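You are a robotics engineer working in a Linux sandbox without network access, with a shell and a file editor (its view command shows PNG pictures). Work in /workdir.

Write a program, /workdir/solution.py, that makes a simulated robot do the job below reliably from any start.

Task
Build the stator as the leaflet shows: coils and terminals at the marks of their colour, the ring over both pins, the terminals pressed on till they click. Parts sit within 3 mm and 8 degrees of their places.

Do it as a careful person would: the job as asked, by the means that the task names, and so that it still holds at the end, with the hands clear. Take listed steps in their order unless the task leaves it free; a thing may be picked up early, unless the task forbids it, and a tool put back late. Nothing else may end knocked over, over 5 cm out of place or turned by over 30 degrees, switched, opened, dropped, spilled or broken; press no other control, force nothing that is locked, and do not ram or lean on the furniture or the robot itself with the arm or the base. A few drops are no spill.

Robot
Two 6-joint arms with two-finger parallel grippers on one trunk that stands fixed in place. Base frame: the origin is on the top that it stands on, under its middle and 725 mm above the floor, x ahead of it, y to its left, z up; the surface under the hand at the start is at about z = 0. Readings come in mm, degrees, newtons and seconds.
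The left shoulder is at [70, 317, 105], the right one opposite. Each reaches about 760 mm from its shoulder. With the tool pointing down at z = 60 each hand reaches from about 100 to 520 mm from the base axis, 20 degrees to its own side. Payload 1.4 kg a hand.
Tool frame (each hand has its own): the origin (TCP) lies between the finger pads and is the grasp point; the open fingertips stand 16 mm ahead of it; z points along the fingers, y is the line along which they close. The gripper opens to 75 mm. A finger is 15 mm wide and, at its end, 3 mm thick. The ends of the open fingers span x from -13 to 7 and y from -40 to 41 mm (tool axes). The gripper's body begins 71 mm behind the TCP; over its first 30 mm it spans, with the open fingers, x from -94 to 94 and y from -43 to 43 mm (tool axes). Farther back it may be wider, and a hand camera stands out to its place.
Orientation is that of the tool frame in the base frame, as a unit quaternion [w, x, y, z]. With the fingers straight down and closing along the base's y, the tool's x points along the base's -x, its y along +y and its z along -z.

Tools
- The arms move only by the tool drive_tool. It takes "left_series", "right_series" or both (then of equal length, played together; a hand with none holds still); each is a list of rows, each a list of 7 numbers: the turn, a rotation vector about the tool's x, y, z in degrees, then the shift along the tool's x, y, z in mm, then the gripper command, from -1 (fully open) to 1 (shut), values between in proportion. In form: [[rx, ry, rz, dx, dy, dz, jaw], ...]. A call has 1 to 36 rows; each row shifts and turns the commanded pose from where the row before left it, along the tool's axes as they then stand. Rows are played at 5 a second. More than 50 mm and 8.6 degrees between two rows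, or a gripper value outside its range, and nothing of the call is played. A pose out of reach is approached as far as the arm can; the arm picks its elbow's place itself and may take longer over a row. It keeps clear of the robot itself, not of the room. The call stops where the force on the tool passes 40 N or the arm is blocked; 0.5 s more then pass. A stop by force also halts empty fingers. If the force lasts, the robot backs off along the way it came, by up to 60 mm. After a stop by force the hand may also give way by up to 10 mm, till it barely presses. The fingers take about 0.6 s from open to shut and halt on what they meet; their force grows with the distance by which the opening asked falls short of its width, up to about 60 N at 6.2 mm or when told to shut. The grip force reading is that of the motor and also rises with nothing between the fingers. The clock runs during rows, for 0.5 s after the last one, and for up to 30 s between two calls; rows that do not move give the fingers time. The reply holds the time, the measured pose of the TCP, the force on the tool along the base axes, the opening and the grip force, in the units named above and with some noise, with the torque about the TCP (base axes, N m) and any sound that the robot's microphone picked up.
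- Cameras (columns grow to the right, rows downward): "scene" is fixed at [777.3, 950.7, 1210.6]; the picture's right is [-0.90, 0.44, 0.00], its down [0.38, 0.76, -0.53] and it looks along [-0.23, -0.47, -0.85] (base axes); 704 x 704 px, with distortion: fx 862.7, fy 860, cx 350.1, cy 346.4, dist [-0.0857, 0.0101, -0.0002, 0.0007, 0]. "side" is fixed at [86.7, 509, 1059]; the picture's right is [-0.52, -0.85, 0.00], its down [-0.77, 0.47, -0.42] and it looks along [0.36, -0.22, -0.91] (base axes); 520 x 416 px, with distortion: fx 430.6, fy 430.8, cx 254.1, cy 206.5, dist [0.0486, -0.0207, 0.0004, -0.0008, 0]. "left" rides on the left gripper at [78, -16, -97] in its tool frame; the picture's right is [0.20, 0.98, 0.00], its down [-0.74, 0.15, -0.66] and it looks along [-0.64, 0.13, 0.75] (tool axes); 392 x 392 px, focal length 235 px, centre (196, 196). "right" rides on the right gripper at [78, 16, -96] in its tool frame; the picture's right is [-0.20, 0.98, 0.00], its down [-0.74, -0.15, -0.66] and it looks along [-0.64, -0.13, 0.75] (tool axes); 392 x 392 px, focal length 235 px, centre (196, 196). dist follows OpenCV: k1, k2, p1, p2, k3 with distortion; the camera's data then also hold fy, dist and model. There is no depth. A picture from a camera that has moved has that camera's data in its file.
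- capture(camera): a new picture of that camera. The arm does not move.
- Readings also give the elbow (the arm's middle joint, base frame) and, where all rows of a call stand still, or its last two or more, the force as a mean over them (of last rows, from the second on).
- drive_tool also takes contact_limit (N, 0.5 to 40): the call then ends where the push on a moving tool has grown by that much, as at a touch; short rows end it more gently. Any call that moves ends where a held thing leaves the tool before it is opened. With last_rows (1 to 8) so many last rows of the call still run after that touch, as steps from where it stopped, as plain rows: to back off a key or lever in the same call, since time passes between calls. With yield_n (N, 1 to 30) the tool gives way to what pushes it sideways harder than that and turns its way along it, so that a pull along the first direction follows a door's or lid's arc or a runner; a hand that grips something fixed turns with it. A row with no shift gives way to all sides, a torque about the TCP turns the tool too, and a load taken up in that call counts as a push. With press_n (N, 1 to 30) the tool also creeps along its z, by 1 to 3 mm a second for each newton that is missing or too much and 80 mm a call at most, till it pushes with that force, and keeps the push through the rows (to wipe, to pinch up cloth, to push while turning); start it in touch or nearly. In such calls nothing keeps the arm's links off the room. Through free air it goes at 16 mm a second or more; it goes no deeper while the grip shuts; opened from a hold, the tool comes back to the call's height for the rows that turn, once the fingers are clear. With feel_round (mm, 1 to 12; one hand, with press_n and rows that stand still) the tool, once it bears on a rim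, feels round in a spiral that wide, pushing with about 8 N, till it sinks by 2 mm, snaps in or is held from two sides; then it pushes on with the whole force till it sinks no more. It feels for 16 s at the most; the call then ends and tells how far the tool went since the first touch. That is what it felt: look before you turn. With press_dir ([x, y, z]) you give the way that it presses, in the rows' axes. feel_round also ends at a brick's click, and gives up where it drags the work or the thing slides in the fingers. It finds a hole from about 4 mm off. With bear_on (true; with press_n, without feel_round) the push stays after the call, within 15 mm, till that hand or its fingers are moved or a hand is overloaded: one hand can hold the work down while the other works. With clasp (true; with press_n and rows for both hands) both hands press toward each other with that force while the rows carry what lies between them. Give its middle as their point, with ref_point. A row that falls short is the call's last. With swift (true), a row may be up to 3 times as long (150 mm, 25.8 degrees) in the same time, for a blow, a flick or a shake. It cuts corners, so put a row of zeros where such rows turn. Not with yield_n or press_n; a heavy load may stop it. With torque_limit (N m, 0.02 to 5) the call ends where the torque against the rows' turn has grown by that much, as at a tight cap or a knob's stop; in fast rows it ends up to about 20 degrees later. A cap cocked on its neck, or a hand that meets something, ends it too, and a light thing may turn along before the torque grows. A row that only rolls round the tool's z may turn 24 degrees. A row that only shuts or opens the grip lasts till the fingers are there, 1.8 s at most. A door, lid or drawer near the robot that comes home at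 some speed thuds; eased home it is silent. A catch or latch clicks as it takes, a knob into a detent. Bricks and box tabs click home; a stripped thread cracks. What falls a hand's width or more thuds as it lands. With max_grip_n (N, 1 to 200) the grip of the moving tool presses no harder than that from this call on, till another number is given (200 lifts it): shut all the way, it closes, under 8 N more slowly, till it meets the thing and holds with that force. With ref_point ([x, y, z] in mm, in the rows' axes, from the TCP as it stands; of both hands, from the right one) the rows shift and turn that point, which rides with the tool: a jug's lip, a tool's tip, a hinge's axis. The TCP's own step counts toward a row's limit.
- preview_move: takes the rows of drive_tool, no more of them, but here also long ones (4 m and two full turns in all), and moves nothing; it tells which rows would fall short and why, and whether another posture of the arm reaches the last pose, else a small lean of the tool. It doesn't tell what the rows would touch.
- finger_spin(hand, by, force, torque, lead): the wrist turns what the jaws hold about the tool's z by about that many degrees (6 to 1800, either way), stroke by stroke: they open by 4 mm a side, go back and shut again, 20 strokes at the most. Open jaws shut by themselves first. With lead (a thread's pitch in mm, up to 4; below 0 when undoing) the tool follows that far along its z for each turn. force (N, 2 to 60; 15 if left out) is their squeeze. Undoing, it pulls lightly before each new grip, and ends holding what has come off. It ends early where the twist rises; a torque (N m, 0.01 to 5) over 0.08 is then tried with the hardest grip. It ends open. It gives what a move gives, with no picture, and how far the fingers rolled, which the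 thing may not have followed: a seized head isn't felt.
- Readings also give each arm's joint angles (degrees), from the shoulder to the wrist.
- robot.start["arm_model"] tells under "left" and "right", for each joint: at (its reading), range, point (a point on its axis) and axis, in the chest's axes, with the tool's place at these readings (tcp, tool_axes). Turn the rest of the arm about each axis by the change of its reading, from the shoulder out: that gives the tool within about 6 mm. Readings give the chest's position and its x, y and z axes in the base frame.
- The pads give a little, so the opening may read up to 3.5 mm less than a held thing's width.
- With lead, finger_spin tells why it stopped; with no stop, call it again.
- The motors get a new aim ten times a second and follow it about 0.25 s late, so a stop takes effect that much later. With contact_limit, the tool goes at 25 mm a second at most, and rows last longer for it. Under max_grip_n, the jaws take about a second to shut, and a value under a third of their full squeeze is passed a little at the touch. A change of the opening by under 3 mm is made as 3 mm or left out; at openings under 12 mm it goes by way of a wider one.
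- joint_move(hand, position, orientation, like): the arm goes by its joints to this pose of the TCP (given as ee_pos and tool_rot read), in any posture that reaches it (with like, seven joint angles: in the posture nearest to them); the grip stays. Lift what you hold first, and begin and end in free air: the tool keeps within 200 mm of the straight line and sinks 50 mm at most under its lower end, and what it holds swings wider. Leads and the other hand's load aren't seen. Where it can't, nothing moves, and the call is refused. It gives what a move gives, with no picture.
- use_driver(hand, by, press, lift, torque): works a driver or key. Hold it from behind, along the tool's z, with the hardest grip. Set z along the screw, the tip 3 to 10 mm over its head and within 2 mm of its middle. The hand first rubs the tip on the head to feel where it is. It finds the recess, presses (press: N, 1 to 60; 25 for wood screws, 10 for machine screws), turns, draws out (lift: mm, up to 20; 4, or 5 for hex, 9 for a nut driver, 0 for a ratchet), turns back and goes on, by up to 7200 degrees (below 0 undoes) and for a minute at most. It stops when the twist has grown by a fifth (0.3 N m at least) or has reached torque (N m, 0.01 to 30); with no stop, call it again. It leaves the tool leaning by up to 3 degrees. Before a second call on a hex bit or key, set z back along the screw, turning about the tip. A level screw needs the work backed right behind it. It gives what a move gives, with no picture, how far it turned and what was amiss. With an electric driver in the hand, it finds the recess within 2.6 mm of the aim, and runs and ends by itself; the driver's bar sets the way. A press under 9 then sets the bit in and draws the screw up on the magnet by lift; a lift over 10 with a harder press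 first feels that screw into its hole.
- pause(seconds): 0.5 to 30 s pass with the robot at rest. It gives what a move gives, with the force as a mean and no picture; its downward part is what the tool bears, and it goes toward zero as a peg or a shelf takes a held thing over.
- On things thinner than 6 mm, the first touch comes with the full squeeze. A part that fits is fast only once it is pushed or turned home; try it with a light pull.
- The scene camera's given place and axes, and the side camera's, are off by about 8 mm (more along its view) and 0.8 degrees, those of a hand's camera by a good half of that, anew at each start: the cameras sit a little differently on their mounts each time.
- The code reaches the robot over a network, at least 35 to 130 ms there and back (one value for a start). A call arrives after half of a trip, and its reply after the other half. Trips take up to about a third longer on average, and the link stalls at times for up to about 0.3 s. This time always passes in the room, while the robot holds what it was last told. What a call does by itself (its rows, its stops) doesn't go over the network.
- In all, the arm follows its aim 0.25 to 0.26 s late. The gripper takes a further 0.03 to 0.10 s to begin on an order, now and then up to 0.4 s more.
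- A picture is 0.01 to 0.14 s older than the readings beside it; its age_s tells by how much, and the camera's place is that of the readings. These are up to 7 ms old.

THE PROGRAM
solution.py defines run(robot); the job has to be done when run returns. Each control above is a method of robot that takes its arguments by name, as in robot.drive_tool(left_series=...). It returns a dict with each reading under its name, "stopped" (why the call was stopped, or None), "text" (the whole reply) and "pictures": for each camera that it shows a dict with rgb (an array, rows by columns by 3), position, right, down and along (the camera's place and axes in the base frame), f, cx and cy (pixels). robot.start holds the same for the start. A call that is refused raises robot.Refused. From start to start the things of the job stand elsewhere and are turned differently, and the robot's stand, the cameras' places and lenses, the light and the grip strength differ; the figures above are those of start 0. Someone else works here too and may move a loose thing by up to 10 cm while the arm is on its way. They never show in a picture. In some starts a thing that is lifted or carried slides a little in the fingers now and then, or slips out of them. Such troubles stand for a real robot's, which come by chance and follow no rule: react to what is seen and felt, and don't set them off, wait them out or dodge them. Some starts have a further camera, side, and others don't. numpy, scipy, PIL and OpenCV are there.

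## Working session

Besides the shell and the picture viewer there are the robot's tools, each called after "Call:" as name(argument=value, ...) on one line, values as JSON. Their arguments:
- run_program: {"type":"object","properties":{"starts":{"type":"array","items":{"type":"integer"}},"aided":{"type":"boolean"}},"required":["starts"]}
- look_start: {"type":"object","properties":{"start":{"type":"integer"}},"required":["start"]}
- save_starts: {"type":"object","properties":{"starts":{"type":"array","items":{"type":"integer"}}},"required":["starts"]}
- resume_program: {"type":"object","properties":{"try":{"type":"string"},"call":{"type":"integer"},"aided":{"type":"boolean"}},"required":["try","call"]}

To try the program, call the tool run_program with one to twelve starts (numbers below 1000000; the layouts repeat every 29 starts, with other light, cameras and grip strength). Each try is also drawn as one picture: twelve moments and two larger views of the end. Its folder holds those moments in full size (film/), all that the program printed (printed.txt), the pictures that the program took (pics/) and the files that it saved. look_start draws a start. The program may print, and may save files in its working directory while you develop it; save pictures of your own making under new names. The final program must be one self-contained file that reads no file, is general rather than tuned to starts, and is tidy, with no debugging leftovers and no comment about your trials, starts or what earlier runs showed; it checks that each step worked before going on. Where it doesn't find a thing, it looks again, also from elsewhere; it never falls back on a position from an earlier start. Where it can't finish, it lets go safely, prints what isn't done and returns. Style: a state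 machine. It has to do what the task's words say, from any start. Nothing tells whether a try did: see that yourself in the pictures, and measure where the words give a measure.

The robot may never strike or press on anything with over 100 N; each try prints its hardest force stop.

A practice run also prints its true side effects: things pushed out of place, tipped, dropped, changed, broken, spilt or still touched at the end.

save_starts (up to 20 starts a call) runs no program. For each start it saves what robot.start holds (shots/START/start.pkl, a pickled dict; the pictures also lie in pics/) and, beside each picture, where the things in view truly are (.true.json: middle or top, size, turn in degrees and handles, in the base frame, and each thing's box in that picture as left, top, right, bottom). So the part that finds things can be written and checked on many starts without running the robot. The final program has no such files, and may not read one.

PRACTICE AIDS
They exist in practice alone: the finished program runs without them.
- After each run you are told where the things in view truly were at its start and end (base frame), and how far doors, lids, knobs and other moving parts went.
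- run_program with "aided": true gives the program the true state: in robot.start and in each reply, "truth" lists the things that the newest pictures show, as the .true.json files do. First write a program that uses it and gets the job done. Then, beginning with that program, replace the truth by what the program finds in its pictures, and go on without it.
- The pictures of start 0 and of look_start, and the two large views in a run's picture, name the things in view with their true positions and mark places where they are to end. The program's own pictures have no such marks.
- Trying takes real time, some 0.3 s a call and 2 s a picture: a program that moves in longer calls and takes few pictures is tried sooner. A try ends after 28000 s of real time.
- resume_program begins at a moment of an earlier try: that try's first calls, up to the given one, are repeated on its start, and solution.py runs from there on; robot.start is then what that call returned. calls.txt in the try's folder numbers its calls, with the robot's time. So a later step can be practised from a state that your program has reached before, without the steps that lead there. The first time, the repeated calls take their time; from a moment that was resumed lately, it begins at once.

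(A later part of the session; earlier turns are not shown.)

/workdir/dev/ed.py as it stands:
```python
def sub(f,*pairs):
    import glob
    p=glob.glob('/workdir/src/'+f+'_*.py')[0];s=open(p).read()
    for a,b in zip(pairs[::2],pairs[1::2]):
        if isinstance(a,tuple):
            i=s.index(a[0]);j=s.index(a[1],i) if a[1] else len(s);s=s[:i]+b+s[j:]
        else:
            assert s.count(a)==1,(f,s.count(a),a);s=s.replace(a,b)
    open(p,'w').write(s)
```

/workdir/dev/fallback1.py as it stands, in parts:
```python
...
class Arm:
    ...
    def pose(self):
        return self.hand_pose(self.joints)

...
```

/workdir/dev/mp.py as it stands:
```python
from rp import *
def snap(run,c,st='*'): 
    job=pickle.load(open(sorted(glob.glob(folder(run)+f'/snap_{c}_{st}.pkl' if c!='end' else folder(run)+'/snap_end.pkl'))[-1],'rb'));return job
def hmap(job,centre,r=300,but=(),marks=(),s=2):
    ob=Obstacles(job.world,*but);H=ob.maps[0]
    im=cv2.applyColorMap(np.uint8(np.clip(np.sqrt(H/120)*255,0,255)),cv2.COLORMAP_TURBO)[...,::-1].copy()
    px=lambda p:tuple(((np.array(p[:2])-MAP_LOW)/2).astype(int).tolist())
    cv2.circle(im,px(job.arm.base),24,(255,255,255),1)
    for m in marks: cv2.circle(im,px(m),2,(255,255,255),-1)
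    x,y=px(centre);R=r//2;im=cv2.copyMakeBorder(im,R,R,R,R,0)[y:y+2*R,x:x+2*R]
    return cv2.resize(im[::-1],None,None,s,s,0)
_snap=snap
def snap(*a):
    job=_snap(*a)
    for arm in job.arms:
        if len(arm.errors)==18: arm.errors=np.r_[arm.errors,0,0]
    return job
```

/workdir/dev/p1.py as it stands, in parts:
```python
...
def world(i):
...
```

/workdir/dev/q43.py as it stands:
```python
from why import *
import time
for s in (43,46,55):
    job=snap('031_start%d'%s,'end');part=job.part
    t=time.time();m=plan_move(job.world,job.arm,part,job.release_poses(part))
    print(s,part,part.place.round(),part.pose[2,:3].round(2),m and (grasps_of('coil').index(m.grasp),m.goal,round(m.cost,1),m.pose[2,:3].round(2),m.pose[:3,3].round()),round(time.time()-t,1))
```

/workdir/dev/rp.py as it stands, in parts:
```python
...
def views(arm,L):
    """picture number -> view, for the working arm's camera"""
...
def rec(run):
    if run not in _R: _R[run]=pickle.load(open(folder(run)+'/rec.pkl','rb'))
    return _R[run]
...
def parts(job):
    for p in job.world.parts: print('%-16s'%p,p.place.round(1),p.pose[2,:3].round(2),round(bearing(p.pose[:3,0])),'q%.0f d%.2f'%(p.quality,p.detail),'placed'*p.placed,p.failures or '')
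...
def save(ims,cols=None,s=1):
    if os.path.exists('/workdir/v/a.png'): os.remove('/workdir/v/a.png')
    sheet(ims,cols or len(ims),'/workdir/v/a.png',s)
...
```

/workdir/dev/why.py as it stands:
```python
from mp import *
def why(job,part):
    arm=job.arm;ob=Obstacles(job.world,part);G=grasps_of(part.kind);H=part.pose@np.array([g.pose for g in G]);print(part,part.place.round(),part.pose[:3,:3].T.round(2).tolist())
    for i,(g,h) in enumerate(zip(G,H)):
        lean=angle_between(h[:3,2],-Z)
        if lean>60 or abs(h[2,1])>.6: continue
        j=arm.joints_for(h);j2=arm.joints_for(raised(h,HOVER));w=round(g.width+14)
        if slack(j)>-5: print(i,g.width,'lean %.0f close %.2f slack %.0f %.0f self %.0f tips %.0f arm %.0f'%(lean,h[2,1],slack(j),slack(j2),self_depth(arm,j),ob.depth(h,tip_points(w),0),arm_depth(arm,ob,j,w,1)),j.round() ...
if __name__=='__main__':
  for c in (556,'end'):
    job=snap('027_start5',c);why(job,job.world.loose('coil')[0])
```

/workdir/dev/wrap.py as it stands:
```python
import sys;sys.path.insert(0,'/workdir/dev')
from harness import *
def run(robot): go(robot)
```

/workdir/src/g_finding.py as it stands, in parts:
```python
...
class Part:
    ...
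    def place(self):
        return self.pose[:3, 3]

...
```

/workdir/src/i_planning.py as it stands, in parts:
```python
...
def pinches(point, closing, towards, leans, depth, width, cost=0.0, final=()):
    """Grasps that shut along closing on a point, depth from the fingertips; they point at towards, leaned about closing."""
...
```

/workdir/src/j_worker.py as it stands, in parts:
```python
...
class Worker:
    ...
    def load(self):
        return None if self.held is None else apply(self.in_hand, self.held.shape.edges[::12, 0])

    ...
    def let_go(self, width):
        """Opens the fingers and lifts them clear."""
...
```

```bash
cd /workdir/dev; ./lg 032_start33 655 835 'settle|STATE|] housing|opened|lifted' | cut -c1-200 | head -80; ./lg 032_start46 310 420 'settle|STATE|] housing|opened|lifted' | cut -c1-200 | head -60
```

```text
[658 913s p115] MEASURE yellow coil [-0.2  0.2 -0.4 -0.7  0.1  0. ] [118, 116, 40, 0, 0, 0]
[658 913s p115] take yellow coil [ 297.4 -438.6   17.6] [-1. -0.  0.] -97.93 153.79 0.00 grasp 120 None 18.06 [ -78.4 -113.7  -40.9    1.1    0.2 -150.1]
[662 921s p116] take yellow coil [ 297.9 -438.5   16.9] [-1.  0. -0.] 60.99 100.40 0.00 grasp 120 None 16.47 [ 0.3 -0.7 -0.8  1.6 -0.6 -0.1]
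[666 928s p116]   lower [-0.1  0.5  2.2] [0.6 0.7 1.4]
[667 928s p116]   lower [0.3 0.1 0.2] [-0.3  0.   0.5]
[668 930s p116] shut 21.90 50.7 [-0.3 -0.2  1.2]
[671 933s p116] PRINT Trouble: the yellow coil isn't gripped.
[677 941s p117] take yellow coil [ 297.7 -438.2   17.8] [-1.  0. -0.] 21.55 141.24 0.00 grasp 121 None 18.70 [  2.4   6.8 -29.    0.5  -1.9  14.9]
[680 944s p118] take yellow coil [ 297.8 -438.1   18. ] [-1.  0.  0.] -27.41 181.55 0.00 grasp 121 None 16.95 [ 0.3  0.6  0.2 -1.4  0.6 -0.2]
[684 952s p118]   lower [ 0.3 -0.7  2.3] [ 2.3 -0.7  1.7]
[685 952s p118]   lower [-0.   0.4 -0.5] [ 0.1  0.5 -0.4]
[686 954s p118] shut 21.90 51.3 [ 0.1 -1.1  1.8]
[689 958s p118] PRINT Trouble: the yellow coil isn't gripped.
[695 962s p119] take yellow coil [ 297.4 -438.4   17.6] [-1.  0. -0.] 81.08 72.82 0.00 grasp 118 None 19.15 [ -12.1  -17.9  -27.8  -13.9  -47.5 -159. ]
[698 970s p120] take yellow coil [ 297.1 -438.9   17.5] [-1.  0. -0.] 0.28 71.74 0.00 grasp 118 None 17.52 [-0.4 -0.4 -0.1 -0.3 -0.3 -0.5]
[702 979s p120]   lower [ 0.3 -0.1  2.9] [-1.5  0.8 -0.1]
[703 980s p120]   lower [-0.4 -0.5 -0.3] [-0.3  0.3  0.8]
[704 981s p120] shut 22.10 50.9 [-0.4  0.3  1.9]
[707 984s p120] PRINT Trouble: the yellow coil isn't gripped.
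[713 992s p121] take yellow coil [ 297.7 -437.6   17.5] [-1.  0. -0.] 71.77 142.16 0.00 grasp 120 None 19.61 [   3.9    6.8  -29.9    0.1    0.2 -164.5]
[716 1000s p122] take yellow coil [ 296.9 -439.6   16.6] [-1.  0. -0.] 79.46 69.74 0.00 grasp 120 None 17.97 [-0.9 -2.5 -1.   1.2 -0.2 -1.2]
[720 1008s p122]   lower [-0.1 -0.3  1.4] [-0.7  0.  -0.1]
[721 1009s p122]   lower [ 0.3 -0.2 -0.2] [ 0.8 -0.2  0.2]
[722 1010s p122] shut 21.90 50.8 [0.6 0.3 2.3]
[725 1014s p122] PRINT Trouble: the yellow coil isn't gripped.
[731 1018s p123] take yellow coil [ 295.8 -437.6   20.6] [-1. -0.  0.] -157.61 68.59 0.00 grasp 122 None 18.34 [ 10.8  18.2 -23.7  -3.6   5.8  15. ]
[734 1022s p124] take yellow coil [ 296.5 -437.3   17.9] [-1. -0. -0.] 105.65 87.82 0.00 grasp 122 None 19.85 [ 0.7  0.1 -2.8  0.5 -0.   0.3]
[738 1028s p124]   lower [ 1.  -1.1  2.1] [ 0.2 -0.9  0.5]
[739 1029s p124]   lower [-0.1  0.  -0.3] [ 0.5 -0.3  0.2]
[740 1031s p124] shut 22.40 51.4 [-0.2 -0.5  0.6]
[743 1034s p124] PRINT Trouble: the yellow coil isn't gripped.
[749 1038s p125] take yellow coil [ 296.7 -437.8   17.8] [-1.  0. -0.] 49.48 142.03 0.00 grasp 121 None 20.11 [  -3.4   -6.6  -30.     1.6    1.4 -166.7]
[752 1046s p126] take yellow coil [ 296.3 -438.1   18.1] [-1.  0.  0.] -31.49 179.85 0.00 grasp 121 None 18.38 [-0.5  0.5  0.3 -1.9 -0.3  0.8]
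[756 1053s p126]   lower [ 0.4 -0.4  2.8] [-0.1 -0.4  0.2]
[757 1054s p126]   lower [-0.2  0.7 -1. ] [-0.2 -0.1  0.9]
[758 1055s p126] shut 21.60 51. [ 0.4 -0.5  1.5]
[761 1057s p127] hold 147.65 [1.2 0.1 6.3 0.9 0.7 0.2] 18.60
[761 1057s p127] in hand [1.6 0.1 5.4 0.9 0.7 0.2]
[765 1062s p128] hold 185.41 [-0.6 -0.1  0.9 -0.9 -0.7 -0.3] 18.60
[768 1065s p128] STOPPED row 4 (right hand) [ 2.7 -4.5  1.5]
[768 1065s p128]   down True [ 0.3  0.9  0.2  0.6 -0.3  0.1]
[773 1070s p129] take yellow coil [ 196.3 -691.    18.1] [-1. -0.  0.] 161.99 156.68 0.00 grasp 85 None 9.94 [-13.1   0.5 -31.4   0.5 -44.8   0.6]
[777 1076s p130] take yellow coil [ 194.5 -692.    18. ] [-1.  0.  0.] -172.53 88.12 0.00 grasp 85 None 8.44 [-1.7 -0.9 -0.2 -0.4 -0.5 -0.4]
[781 1084s p130]   lower [ 0.8 -1.6  3.3] [-0.2 -4.2 -1.3]
[782 1085s p130]   lower [-0.7 -0.1  0.2] [-0.1 -1.   1.5]
[783 1086s p130] shut 31.60 51.3 [ 0.  -0.1  0.6]
[786 1088s p131] hold 112.50 [-0.7 -0.1  1.5 -0.2  0.2 -0.3] 31.60
[786 1088s p131] in hand [-0.9 -0.1  1.9 -0.2  0.2 -0.3]
[790 1096s p132] hold 105.37 [-1.2 -0.1  1.3 -0.  -0.4  0. ] 31.60
[793 1099s p132]   down False [-1.4 -1.5 -2.3 -0.4  0.5 -0.2]
[798 1104s p133] take yellow coil [ 264.9 -693.    25.7] [ 0. -0.  1.] -0.17 92.19 0.00 grasp 10 0 0.76 [ -8.2   0.9  22.5 -43.8  43.3  82.1]
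[801 1110s p134] take yellow coil [ 264.8 -693.5   24.4] [-0.  0.  1.] -0.35 201.46 0.00 grasp 10 0 -0.84 [-0.  -0.9 -1.3  0.8  0.2 -0.2]
[804 1117s p134]   lower [ 0.7 -0.4  1.5] [ 2.6 -5.4  1.6]
[805 1118s p134]   lower [-0.7 -0.8 -0. ] [ 0.1 -2.3  2.3]
[806 1119s p134] shut 17.80 50.7 [ 0.3 -0.6  0.5]
[809 1121s p135] hold 226.32 [-0.2 -0.  -0.6 -0.4 -0.3 -0.2] 17.80
[809 1121s p135] in hand [ 0.6 -0.  -0.5 -0.4 -0.3 -0.2]
[813 1128s p136] hold 65.70 [-0.1  0.1  2.8  0.2  0.6  0.5] 17.60
[818 1135s p136] STOPPED row 4 (right hand) [-0.1 -0.8 -0.9]
[818 1135s p136] PRINT Trouble: the yellow coil meets its neighbour.
[821 1137s p137] hold 143.73 [ 0.1 -0.   3.1  0.2 -5.9 -0.5] 17.60
[825 1142s p138] hold 159.86 [-0.1  0.   0.1 -0.   0.4 -0. ] 17.60
[829 1145s p138] STOPPED row 5 (right hand) [ 0.3 -0.9 -1. ]
[829 1145s p138]   down True [-0.3 -1.8  0.7 -0.3 -0.1  0.2]
[834 1150s p139] take yellow coil [178.9  41.8  26.1] [ 0. -0.  1.] 59.69 128.99 0.00 grasp 12 0 0.50 [-2.1 -1.5 -5.7  2.4  3.8 -0.1]
[310 461s p66] MEASURE red coil [ 0.3 -0.   0.4  0.9 -0.1  0.2] [152, 155, 25, 0, 0, 0]
[314 466s p67] take red coil [ 363.9 -168.7   17.6] [-1.  0.  0.] -127.79 60.63 0.00 grasp 123 None 20.28 [   3.   -20.3  -41.2   31.7  -34.5 -145.6]
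[317 474s p68] take red coil [ 364.1 -169.3   17.4] [-1.  0. -0.] -112.84 125.88 0.00 grasp 123 None 18.67 [ 0.2 -0.5 -0.2  0.  -0.3 -0.4]
[321 481s p68]   lower [ 0.3 -0.1  2.4] [2.  1.7 0.3]
[322 482s p68]   lower [ 0.6 -0.1  0.2] [0.9 0.7 0. ]
[323 484s p68] shut 22.40 52.3 [ 0.4 -0.2  0.7]
[326 487s p68] PRINT Trouble: the red coil isn't gripped.
[332 492s p69] take red coil [ 363.8 -168.7   17.6] [-1. -0.  0.] 97.93 76.99 0.00 grasp 125 None 21.28 [-16.   21.8 -41.9 -37.  -35.8  55.6]
[335 498s p70] take red coil [ 363.6 -168.3   17.5] [-1. -0.  0.] 86.15 118.35 0.00 grasp 125 None 19.76 [-0.2  0.6 -0.1 -0.3 -0.1  0.2]
[339 505s p70]   lower [-0.5 -0.2  2.2] [-0.4  0.3  0.1]
[340 506s p70]   lower [-0.3 -0.   0.2] [-0.4  0.3  1.1]
[341 507s p70] shut 22.80 51.7 [0.5 0.2 1.3]
[344 510s p70] PRINT Trouble: the red coil isn't gripped.
[350 516s p71] take red coil [ 363.7 -168.2   17.8] [-1. -0.  0.] 111.68 81.37 0.00 grasp 123 None 21.63 [-13.   20.1 -40.9 -23.9 -26.2  56.7]
[353 522s p72] take red coil [ 363.9 -167.6   17.6] [-1.  0.  0.] -172.18 143.85 0.00 grasp 123 None 20.64 [ 0.2  1.2 -0.3 -1.1 -0.1 -0.3]
[357 528s p72]   lower [-1.   0.2  2.3] [-0.1  0.4  0.4]
[358 529s p72]   lower [ 0.8  0.  -0.7] [0.4 1.2 0.1]
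[359 531s p72] shut 22.20 52. [-0.7 -0.9  0.5]
[362 534s p72] PRINT Trouble: the red coil isn't gripped.
[368 539s p73] take red coil [ 365.3 -166.7   17.7] [-1.  0.  0.] 156.45 144.24 0.00 grasp 125 None 22.70 [ -0.1  -9.5 -43.7 -24.3 -18.3  55.6]
[371 544s p74] take red coil [ 363.9 -167.1   17.4] [-1. -0.  0.] 121.49 122.57 0.00 grasp 125 None 21.23 [-1.6 -0.3 -0.3 -0.  -0.6  0.1]
[375 551s p74]   lower [1.  0.6 2.4] [ 0.9 -0.4  0.7]
[376 551s p74]   lower [-0.1 -1.2 -0.5] [0.2 1.5 0.6]
[377 553s p74] shut 23.00 52.4 [ 0.6  1.2 -0.2]
[380 556s p74] PRINT Trouble: the red coil isn't gripped.
[386 562s p75] take red coil [ 364.3 -167.2   17.6] [-1. -0.  0.] 109.54 68.52 0.00 grasp 121 None 23.31 [ -4.3  21.8 -40.7 -15.6 -12.1  26.7]
[389 566s p76] take red coil [ 364.5 -166.2   17.5] [-1. -0.  0.] 146.07 127.36 0.00 grasp 121 None 21.78 [ 0.3  1.1 -0.1 -0.2  0.1  0.1]
[393 573s p76]   lower [ 0.8 -0.3  2.4] [ 0.3 -0.1  1. ]
[394 574s p76]   lower [-0.9 -0.4 -0.2] [-0.1 -0.3  0.6]
[395 575s p76] shut 21.40 52.3 [-0.8  0.8  1.4]
[398 577s p77] hold 163.85 [-0.7  0.1  1.1  0.8  0.9  0.4] 21.40
[398 577s p77] in hand [-1.2  0.1  0.7  0.8  0.9  0.4]
[402 584s p78] hold 152.33 [ 0.1 -0.1 -0.1 -0.7 -0.5 -0.4] 21.40
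[405 587s p78] STOPPED row 3 (right hand) [-0.5  1.9 -1. ]
[405 587s p78]   down True [-2.7  0.4  4.6  0.2 -0.3  0.2]
[406 588s p78]   down False [-1.1 -0.8 -0.9 -0.3 -0.3  0.2]
[411 593s p79] take red coil [ 115.7 -693.    17. ] [-1. -0.  0.] 85.26 111.66 0.00 grasp 85 None 11.78 [ -2.3   9.5 -21.3 -43.3  -7.9   0.2]
[415 598s p80] take red coil [ 114.1 -692.2   18. ] [-1. -0.  0.] 46.90 100.31 0.00 grasp 85 None 10.30 [-1.5  0.8  0.9 -0.8 -0.1 -0.5]
[419 604s p80]   lower [ 0.4 -3.2  4. ] [-0.7  0.3  1.4]
[420 605s p80]   lower [ 0.  -0.6  1.1] [-1.1  0.1  3.1]
```

```bash
cd /workdir/dev; python3 - <<'E'
from ed import sub
sub('i','''range(-45, 46, 15), 5, 19.3, 2)
            + pinches([3.1, 0, 0], Y, X, [lean for lean in around if abs(lean) < 50], 3, 28.8, 3)''','''range(-45, 46, 15), 3, 21, 2)
            + pinches([3.1, 0, 0], Y, X, range(-45, 46, 15), 2, 29, 3)''',
'''    start = starts.min(0) + [1.5 * (part.failed_grasps.count(grasp) - (grasp is favourite)) for grasp in grasps]
''','''    misgivings = [sum((failed is grasp) + (failed.width == grasp.width) for failed in part.failed_grasps) for grasp in grasps]
    start = starts.min(0) + 1.5 * np.subtract(misgivings, [grasp is favourite for grasp in grasps])
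''')
sub('k','''        worker.let_go(move.grasp.width + SPARE)
''','''        worker.let_go(move.grasp.width + SPARE)
        part.failed_grasps = part.failed_grasps[-1:]
''')
E
./lg 032_start33 1035 1110 'settle|] housing|opened|lifted|lower' | cut -c1-200 | head -60; ./lg 032_start43 250 420 'settle|] housing|opened|lifted|lower|raked' | cut -c1-200 | head -70
```

```text
[1035 1405s p170]   down False [-0.7  1.2 -1.3  0.6 -0.3 -0.3]
[1040 1410s p171] STATE fetch
[1040 1410s p171] take blue coil [ 195.8 -690.    25.7] [-0.  0.  1.] -60.80 52.80 0.00 grasp 10 0 0.77 [  -8.5   -3.3    6.4  -77.7  -44.1 -156.1]
[1043 1417s p172] take blue coil [ 194.6 -691.2   25.5] [-0. -0.  1.] -61.31 121.48 0.00 grasp 10 0 -0.83 [-0.8 -0.8 -0.2 -0.7  0.8 -0.5]
[1043 1417s p172] STATE pick_up
[1049 1429s p172] shut 17.80 50.9 [ 1.8 -0.6  2.3]
[1051 1431s p172] STOPPED row 6 (right hand): the held thing left the tool; the commanded pose is now the measured one [-0.2 -0.6 -0.4]
[1051 1431s p172] PRINT Trouble: the blue coil has slipped out.
[1051 1431s p172] STATE recover
[1053 1433s p172] STATE fetch
[1057 1437s p173] PRINT Trouble: the blue coil isn't where it was.
[1057 1437s p173] STATE recover
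[1059 1442s p173] STATE fetch
[1062 1447s p174] PRINT Trouble: the blue coil isn't where it was.
[1062 1447s p174] STATE recover
[1064 1453s p174] STATE fetch
[1067 1461s p175] PRINT Trouble: the blue coil isn't where it was.
[1067 1461s p175] STATE recover
[1069 1465s p175] STATE fetch
[1072 1473s p176] PRINT Trouble: the blue coil isn't where it was.
[1072 1473s p176] STATE recover
[1074 1475s p176] STATE search
[1074 1475s p176] STATE survey
[1079 1479s p179] survey [ 412. -276.    0.] 15 15
[1082 1483s p180] survey [ 204. -708.    0.] 16 16
[1082 1483s p180] STATE fetch
[1082 1483s p180] take blue coil [ 190.8 -686.4   25.7] [-0. -0.  1.] -63.47 49.08 0.00 grasp 10 0 0.89 [14.4 15.4 -6.9  1.  35.3 18.3]
[1085 1486s p181] take blue coil [ 192.6 -686.1   25.6] [-0. -0.  1.] -63.28 136.03 0.00 grasp 10 0 -0.82 [ 1.6  1.  -0.3 -1.3 -0.4  0.2]
[1085 1486s p181] STATE pick_up
[1091 1495s p181] shut 17.80 51.2 [-0.4  1.1  0.7]
[1094 1497s p182] hold 145.90 [ 0.4  0.3 -0.6 -0.7 -0.2 -0.2] 17.80
[1094 1497s p182] in hand [ 0.3  0.3 -1.  -0.7 -0.2 -0.2]
[1094 1497s p182] STATE insert_coil
[1098 1502s p183] hold 109.69 [ 0.2 -0.1 -0.   0.   0.6  0.4] 17.80
[1106 1512s p184] hold 57.41 [-0.1 -0.   0.5 -0.   0.5  0.2] 17.80
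[1107 1515s p184] lined up [-0.2  0.6 33.7  0.1  0.1 -0.1]
[1109 1517s p184] in [-0.1 -0.8  5.8  0.  -0.1 -0.1]
[250 406s p55] take red coil [371.5 465.6  26.2] [0. 0. 1.] 0.01 105.93 0.00 grasp 13 1 1.02 [ 0.1 -0.1  0.5 -0.  -0.  -0.3]
[250 406s p55] STATE pick_up
[257 421s p55] shut 17.90 59.9 [1.1 0.7 0.5]
[260 423s p56] hold 134.84 [ 0.7 -0.2  0.4  0.5  0.1 -0.3] 17.90
[260 423s p56] in hand [ 0.6 -0.2 -1.7  0.5  0.1 -0.3]
[260 423s p56] STATE insert_coil
[264 429s p57] hold 87.50 [-0.3 -0.   0.6  0.1 -0.6  0.2] 17.90
[270 439s p58] hold 94.30 [-0.2  0.1  0.5 -0.5  0.1  0.1] 17.90
[270 439s p58] lined up [-0.1 -0.6 35.2 -0.2  0.7 -0.1]
[272 442s p58] in [ 0.5  0.6  4.5  0.4  0.5 -0.1]
[275 445s p58] STATE check_seat
[276 445s p59] MEASURE red coil [-0.3  0.1 -0.6  0.2  0.3  0.4] [65, 55, 16, 0, 0, 0]
[276 445s p59] STATE fetch
[276 445s p59] STATE make_room
[276 445s p59] take yellow coil [471.2 340.9  30.1] [0. 0. 1.] -135.67 155.78 0.00 grasp 15 None 4.19 [112.9 192.4 -18.5  -6.   -9.  -30.9]
[280 450s p60] take yellow coil [471.4 340.3  30.3] [-0.  0.  1.] -135.37 99.01 0.00 grasp 15 None 2.67 [-0.2 -0.6  0.2  0.2 -0.6  0.3]
[280 450s p60] STATE pick_up
[286 460s p60] shut 17.90 59.9 [ 2.  -0.2  3.1]
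[289 462s p61] hold 125.22 [ 0.3  0.3  0.1 -0.6 -0.5  0.6] 17.90
[289 462s p61] in hand [-0.1  0.3 -0.2 -0.6 -0.5  0.6]
[289 462s p61] STATE set_down
[293 468s p62] hold 171.47 [-0.4 -0.2  2.6  0.4 -1.3 -0.7] 17.70
[297 473s p62] STOPPED row 5 (left hand) [-1.  -0.6 -1.9]
[297 473s p62]   down True [-0.4 -1.   1.2  0.2  0.3 -0.1]
[302 478s p63] STATE fetch
[302 478s p63] STATE make_room
[302 478s p63] drag red coil [429.9 287.1  26.5] [-32.9  61.8   0. ] [450.4 254.3  32. ] [-2.5 45.9 63.6 81.9  1.2 50.9]
[306 486s p64] PRINT Trouble: there is no way to take the red coil.
[306 486s p64] STATE recover
[308 491s p64] STATE fetch
[311 494s p65] STATE make_room
[311 494s p65] drag red coil [430.  289.4  26.2] [-33.2  61.6   0. ] [449.5 254.4  31.5] [-4.2 38.3 75.1 68.1 -0.5 22.8]
[314 500s p66] drag red coil [429.9 288.1  27. ] [-33.   61.7   0. ] [451.9 252.2  32. ] [-11.   46.5  62.5  82.3  -2.2 -50.7]
[334 524s p67] STATE fetch
[334 524s p67] take red coil [407.1 331.1  28.3] [ 0.2 -1.  -0. ] -132.50 38.32 0.00 grasp 67 None 16.76 [  1.7  24.9 -36.1 -35.2  -6.   59. ]
[337 529s p68] take red coil [402.7 336.5  32.7] [ 0.2 -1.  -0. ] -132.81 41.77 0.00 grasp 67 None 15.12 [-4.6  5.2  4.4  0.9 -1.2 -0.3]
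[337 529s p68] STATE pick_up
[344 538s p68] shut 28.30 59.6 [-0.6  0.1  0.4]
[347 542s p68] PRINT Trouble: the red coil isn't gripped.
[347 542s p68] STATE recover
[349 544s p68] STATE fetch
[353 547s p69] take red coil [405.8 332.4  33.8] [ 0.2 -1.   0. ] -134.30 65.77 0.00 grasp 65 None 16.71 [  1.6   3.5 -13.8  -6.    8.7  24.6]
[356 551s p70] take red coil [410.3 332.   19.6] [-0.2 -1.   0. ] -133.66 132.03 0.00 grasp 161 None 20.12 [ -3.6  -1.6 -12.6   9.5  -9.8  90.9]
[359 557s p71] take red coil [413. 332.  18.] [-0.2 -1.   0. ] -134.12 121.76 0.00 grasp 161 None 18.68 [ 2.7 -0.3 -1.7  1.6  0.3 -0.2]
[359 557s p71] STATE pick_up
[365 566s p71] shut 50.60 59.9 [0.3 0.1 0.5]
[368 568s p72] hold 91.96 [ 0.4 -0.2 -0.4 -0.3  1.3 -0.1] 50.60
[368 568s p72] in hand [ 0.3 -0.2 -1.3 -0.3  1.3 -0.1]
[368 568s p72] STATE set_down
[372 573s p73] hold 128.80 [-0.4  0.1  0.1  0.2 -1.2  0.2] 50.60
[376 577s p73] STOPPED row 5 (left hand) [ 0.3 -1.   0. ]
[376 577s p73]   down True [-1.1  0.3  0.5 -0.2 -0.1  0. ]
[381 582s p74] STATE fetch
[381 582s p74] take red coil [260.1 364.   12.2] [ 0.3 -1.  -0. ] 151.65 77.22 0.00 grasp 25 None 10.65 [ -2.5 -30.3 -10.   39.1  26.8 -89.5]
[385 589s p75] take red coil [258.6 364.8  14.8] [ 0.2 -1.  -0. ] 151.62 123.53 0.00 grasp 25 None 9.06 [-1.7  0.9  2.5 -0.  -0.8 -0.1]
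[385 589s p75] STATE pick_up
[391 598s p75] shut 17.70 59.8 [1.  0.4 1.1]
[394 600s p76] hold 145.40 [ 1.3 -0.4  1.2  0.3 -1.5 -1. ] 17.70
[394 600s p76] in hand [ 1.  -0.4  2.1  0.3 -1.5 -1. ]
[394 600s p76] STATE set_down
[398 606s p77] hold 128.26 [-0.5 -0.1  0.9  0.4 -0.1 -0.1] 17.70
[402 611s p77] STOPPED row 5 (left hand) [-0.1 -0.2 -1.3]
[402 611s p77]   down True [-0.8 -0.8  0.9  0.   0.1 -0.2]
[407 616s p78] STATE fetch
[407 616s p78] take red coil [331.2 380.8  25.3] [ 0. -0.  1.] -140.01 175.23 0.00 grasp 12 0 2.81 [   6.    -6.9    1.5   57.5  -65.8 -156.7]
[411 624s p79] take red coil [332.2 380.   27. ] [-0. -0.  1.] -140.16 80.86 0.00 grasp 12 0 1.21 [ 1.1 -1.1  1.7  0.5  0.  -0.2]
[411 624s p79] STATE pick_up
[417 632s p79] shut 17.90 60.1 [-0.5  0.3  1. ]
[420 634s p80] hold 101.53 [-0.9 -0.6  0.3  0.5 -1.   0.6] 17.90
[420 634s p80] in hand [-1.1 -0.6  0.2  0.5 -1.   0.6]
```

```bash
cd /workdir/dev; python3 - <<'E'
from mp import *
job=snap('032_start33',1053,'fetch')
for p in job.world.parts:
    if not p.placed: print(p,p.place.round(),p.pose[2,:3].round(1),p.sure,round(p.detail,2),round(p.quality))
import glob
for run in sorted(glob.glob('/workdir/runs/032*'))+sorted(glob.glob('/workdir/runs/029*')):
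    n=[]
    for f in sorted(glob.glob(run+'/snap_*_choose.pkl'),key=lambda f:int(f.split('_')[-2])):
        j=pickle.load(open(f,'rb'));n.append(sum(not p.sure for p in j.world.parts))
    print(run[-12:],n)
job,v=None,None
L=rec('032_start33');job=snap('032_start33','end');V=views(job.arm,L)
save([np.uint8(V[p].rgb) for p in (173,174,175,176)],4)
E
```

```text
yellow terminal [ 372. -566.    8.] [ 1. -0.  0.] True 1.07 51
ring [309. 136.   0.] [0. 0. 1.] True 1.15 378
blue terminal [ 381. -623.    8.] [-1. -0.  0.] True 1.11 42
blue coil [ 599. -726.   23.] [-0.7  0.2 -0.6] False 0.87 9
blue coil [ 552. -782.   45.] [-0.6 -0.   0.8] False 0.8 38
red terminal [  98. -640.    8.] [ 1. -0.  0.] True 2.49 40
blue coil [ -13. -607.   45.] [-0.  0. -1.] False 0.7 5
blue terminal [ 585. -799.    8.] [ 1. -0.  0.] False 0.54 1
blue coil [ -36. -663.   23.] [-0.6 -0.   0.8] False 0.65 5
blue coil [ -32. -687.   23.] [-0.6  0.   0.8] False 0.62 4
blue coil [-22. -72.  30.] [ 0.4 -0.9 -0. ] False 0.99 9
red coil [-31. 114.  22.] [ 1. -0.  0.] False 0.66 6
blue coil [ 486. -782.   41.] [-0.8  0.6  0. ] False 0.5 5
/032_start33 [2, 2, 2, 2, 2, 2, 3, 3, 3, 4, 4, 5, 5, 5, 5, 5, 5, 6, 6, 6, 6, 6, 2, 2, 2, 2, 4, 6, 6, 6, 7, 7, 7, 7, 7, 7, 9, 9, 9, 9, 6, 3, 1, 0, 0, 0, 0, 0, 0, 0, 0, 0, 0, 0, 0]
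/032_start43 [1, 1, 1, 1, 1, 1, 1, 1, 1, 1, 1, 1, 1, 1, 1, 0, 0, 0, 0, 0, 0, 0, 0, 0, 0, 0, 0, 0, 0, 0, 1, 1, 1, 1, 1, 1, 1, 1]
/032_start46 [2, 2, 2, 5, 5, 5, 4, 3, 3, 3, 3, 3, 3, 3, 3, 3, 3, 3, 3, 3, 3, 3, 3, 3, 3, 3, 3, 3, 2, 2, 3, 3, 3, 4, 4]
/032_start55 [3, 3, 4, 3, 3, 3, 3, 3, 3, 1, 1, 1, 2, 3, 3, 3, 2, 2, 2, 2, 2, 3, 3, 3, 2, 1, 1, 1, 1, 3, 3, 3, 3, 3, 3, 3, 3, 4, 4]
/029_start13 [4, 4, 3, 3, 3, 3, 3, 3, 3, 3, 3, 3, 4, 4, 5, 3, 2, 2, 2, 2, 2, 2, 2, 1]
s/029_start2 [4, 4, 4, 4, 4, 3, 3, 4, 4, 6, 4, 3, 3, 3, 3, 3, 3, 3, 3, 3, 3, 3, 3, 3, 3, 2, 1, 2, 2, 2]
s/029_start5 [8, 8, 7, 6, 6, 5, 5, 5, 5, 5, 5, 3, 3, 3, 3, 3, 3, 3, 3, 3, 3, 3, 3, 3, 3, 3, 2, 2, 2, 2, 2, 2, 2, 2, 2, 0, 1, 1, 1, 1, 2, 1, 1, 1, 0, 1, 1, 1, 1, 1, 1, 0, 1, 0, 1, 0, 1]
s/029_start8 [8, 8, 8, 7, 6, 6, 7, 7, 7, 5, 5, 6, 4, 6, 6, 5, 6, 5, 6, 5]
```

View /workdir/v/a.png

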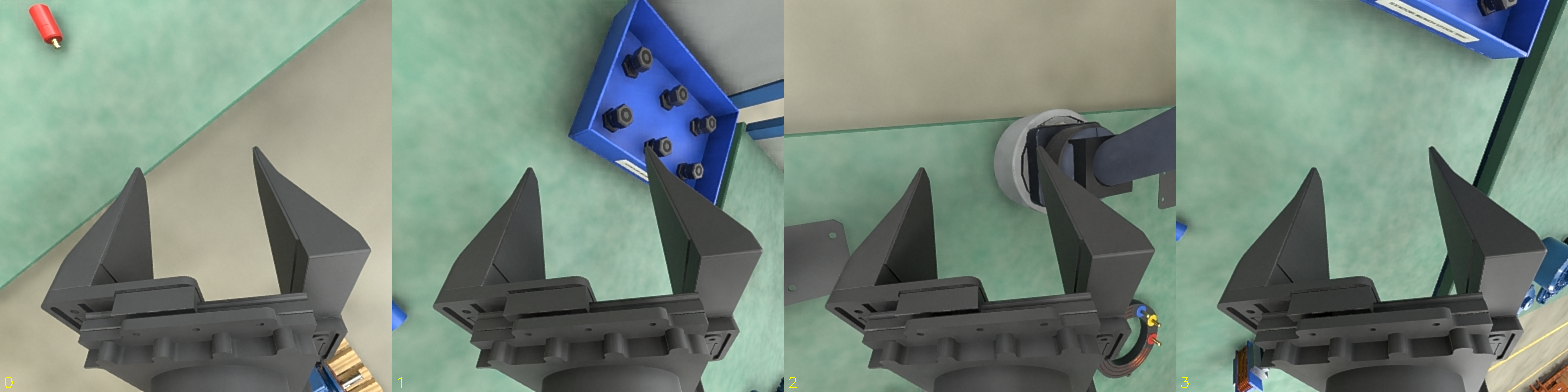

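```bash
cd /workdir/dev; python3 - <<'E'
from ed import sub
sub('h','''        self.parts.remove(part)
        if part.sure:
            self.lost.append(part.place)
''','''        """Forgets a part; if it was surely there, also the doubtful sightings that might be taken for it."""
        self.parts = [other for other in self.parts if other is not part and (other.sure or not part.sure or other.colour != part.colour)]
        self.lost += [part.place] if part.sure else []
''')
E
python3 q43.py; cd ..; cp dev/wrap.py solution.py
```

```text
43 blue coil [299.  93.  18.] [-1.   -0.    0.01] (127, None, np.float64(15.0), array([0., 0., 1.]), array([292., 396.,  26.])) 1.5
46 red coil [ 294. -442.   22.] [0.35 0.88 0.33] (147, None, np.float64(27.5), array([ 0.26,  0.97, -0.  ]), array([ 100., -620.,   13.])) 1.2
55 yellow coil [200.  51.  32.] [-0.41 -0.21 -0.89] (101, None, np.float64(24.4), array([ 0.26, -0.97, -0.  ]), array([260., 316.,  13.])) 1.2
```

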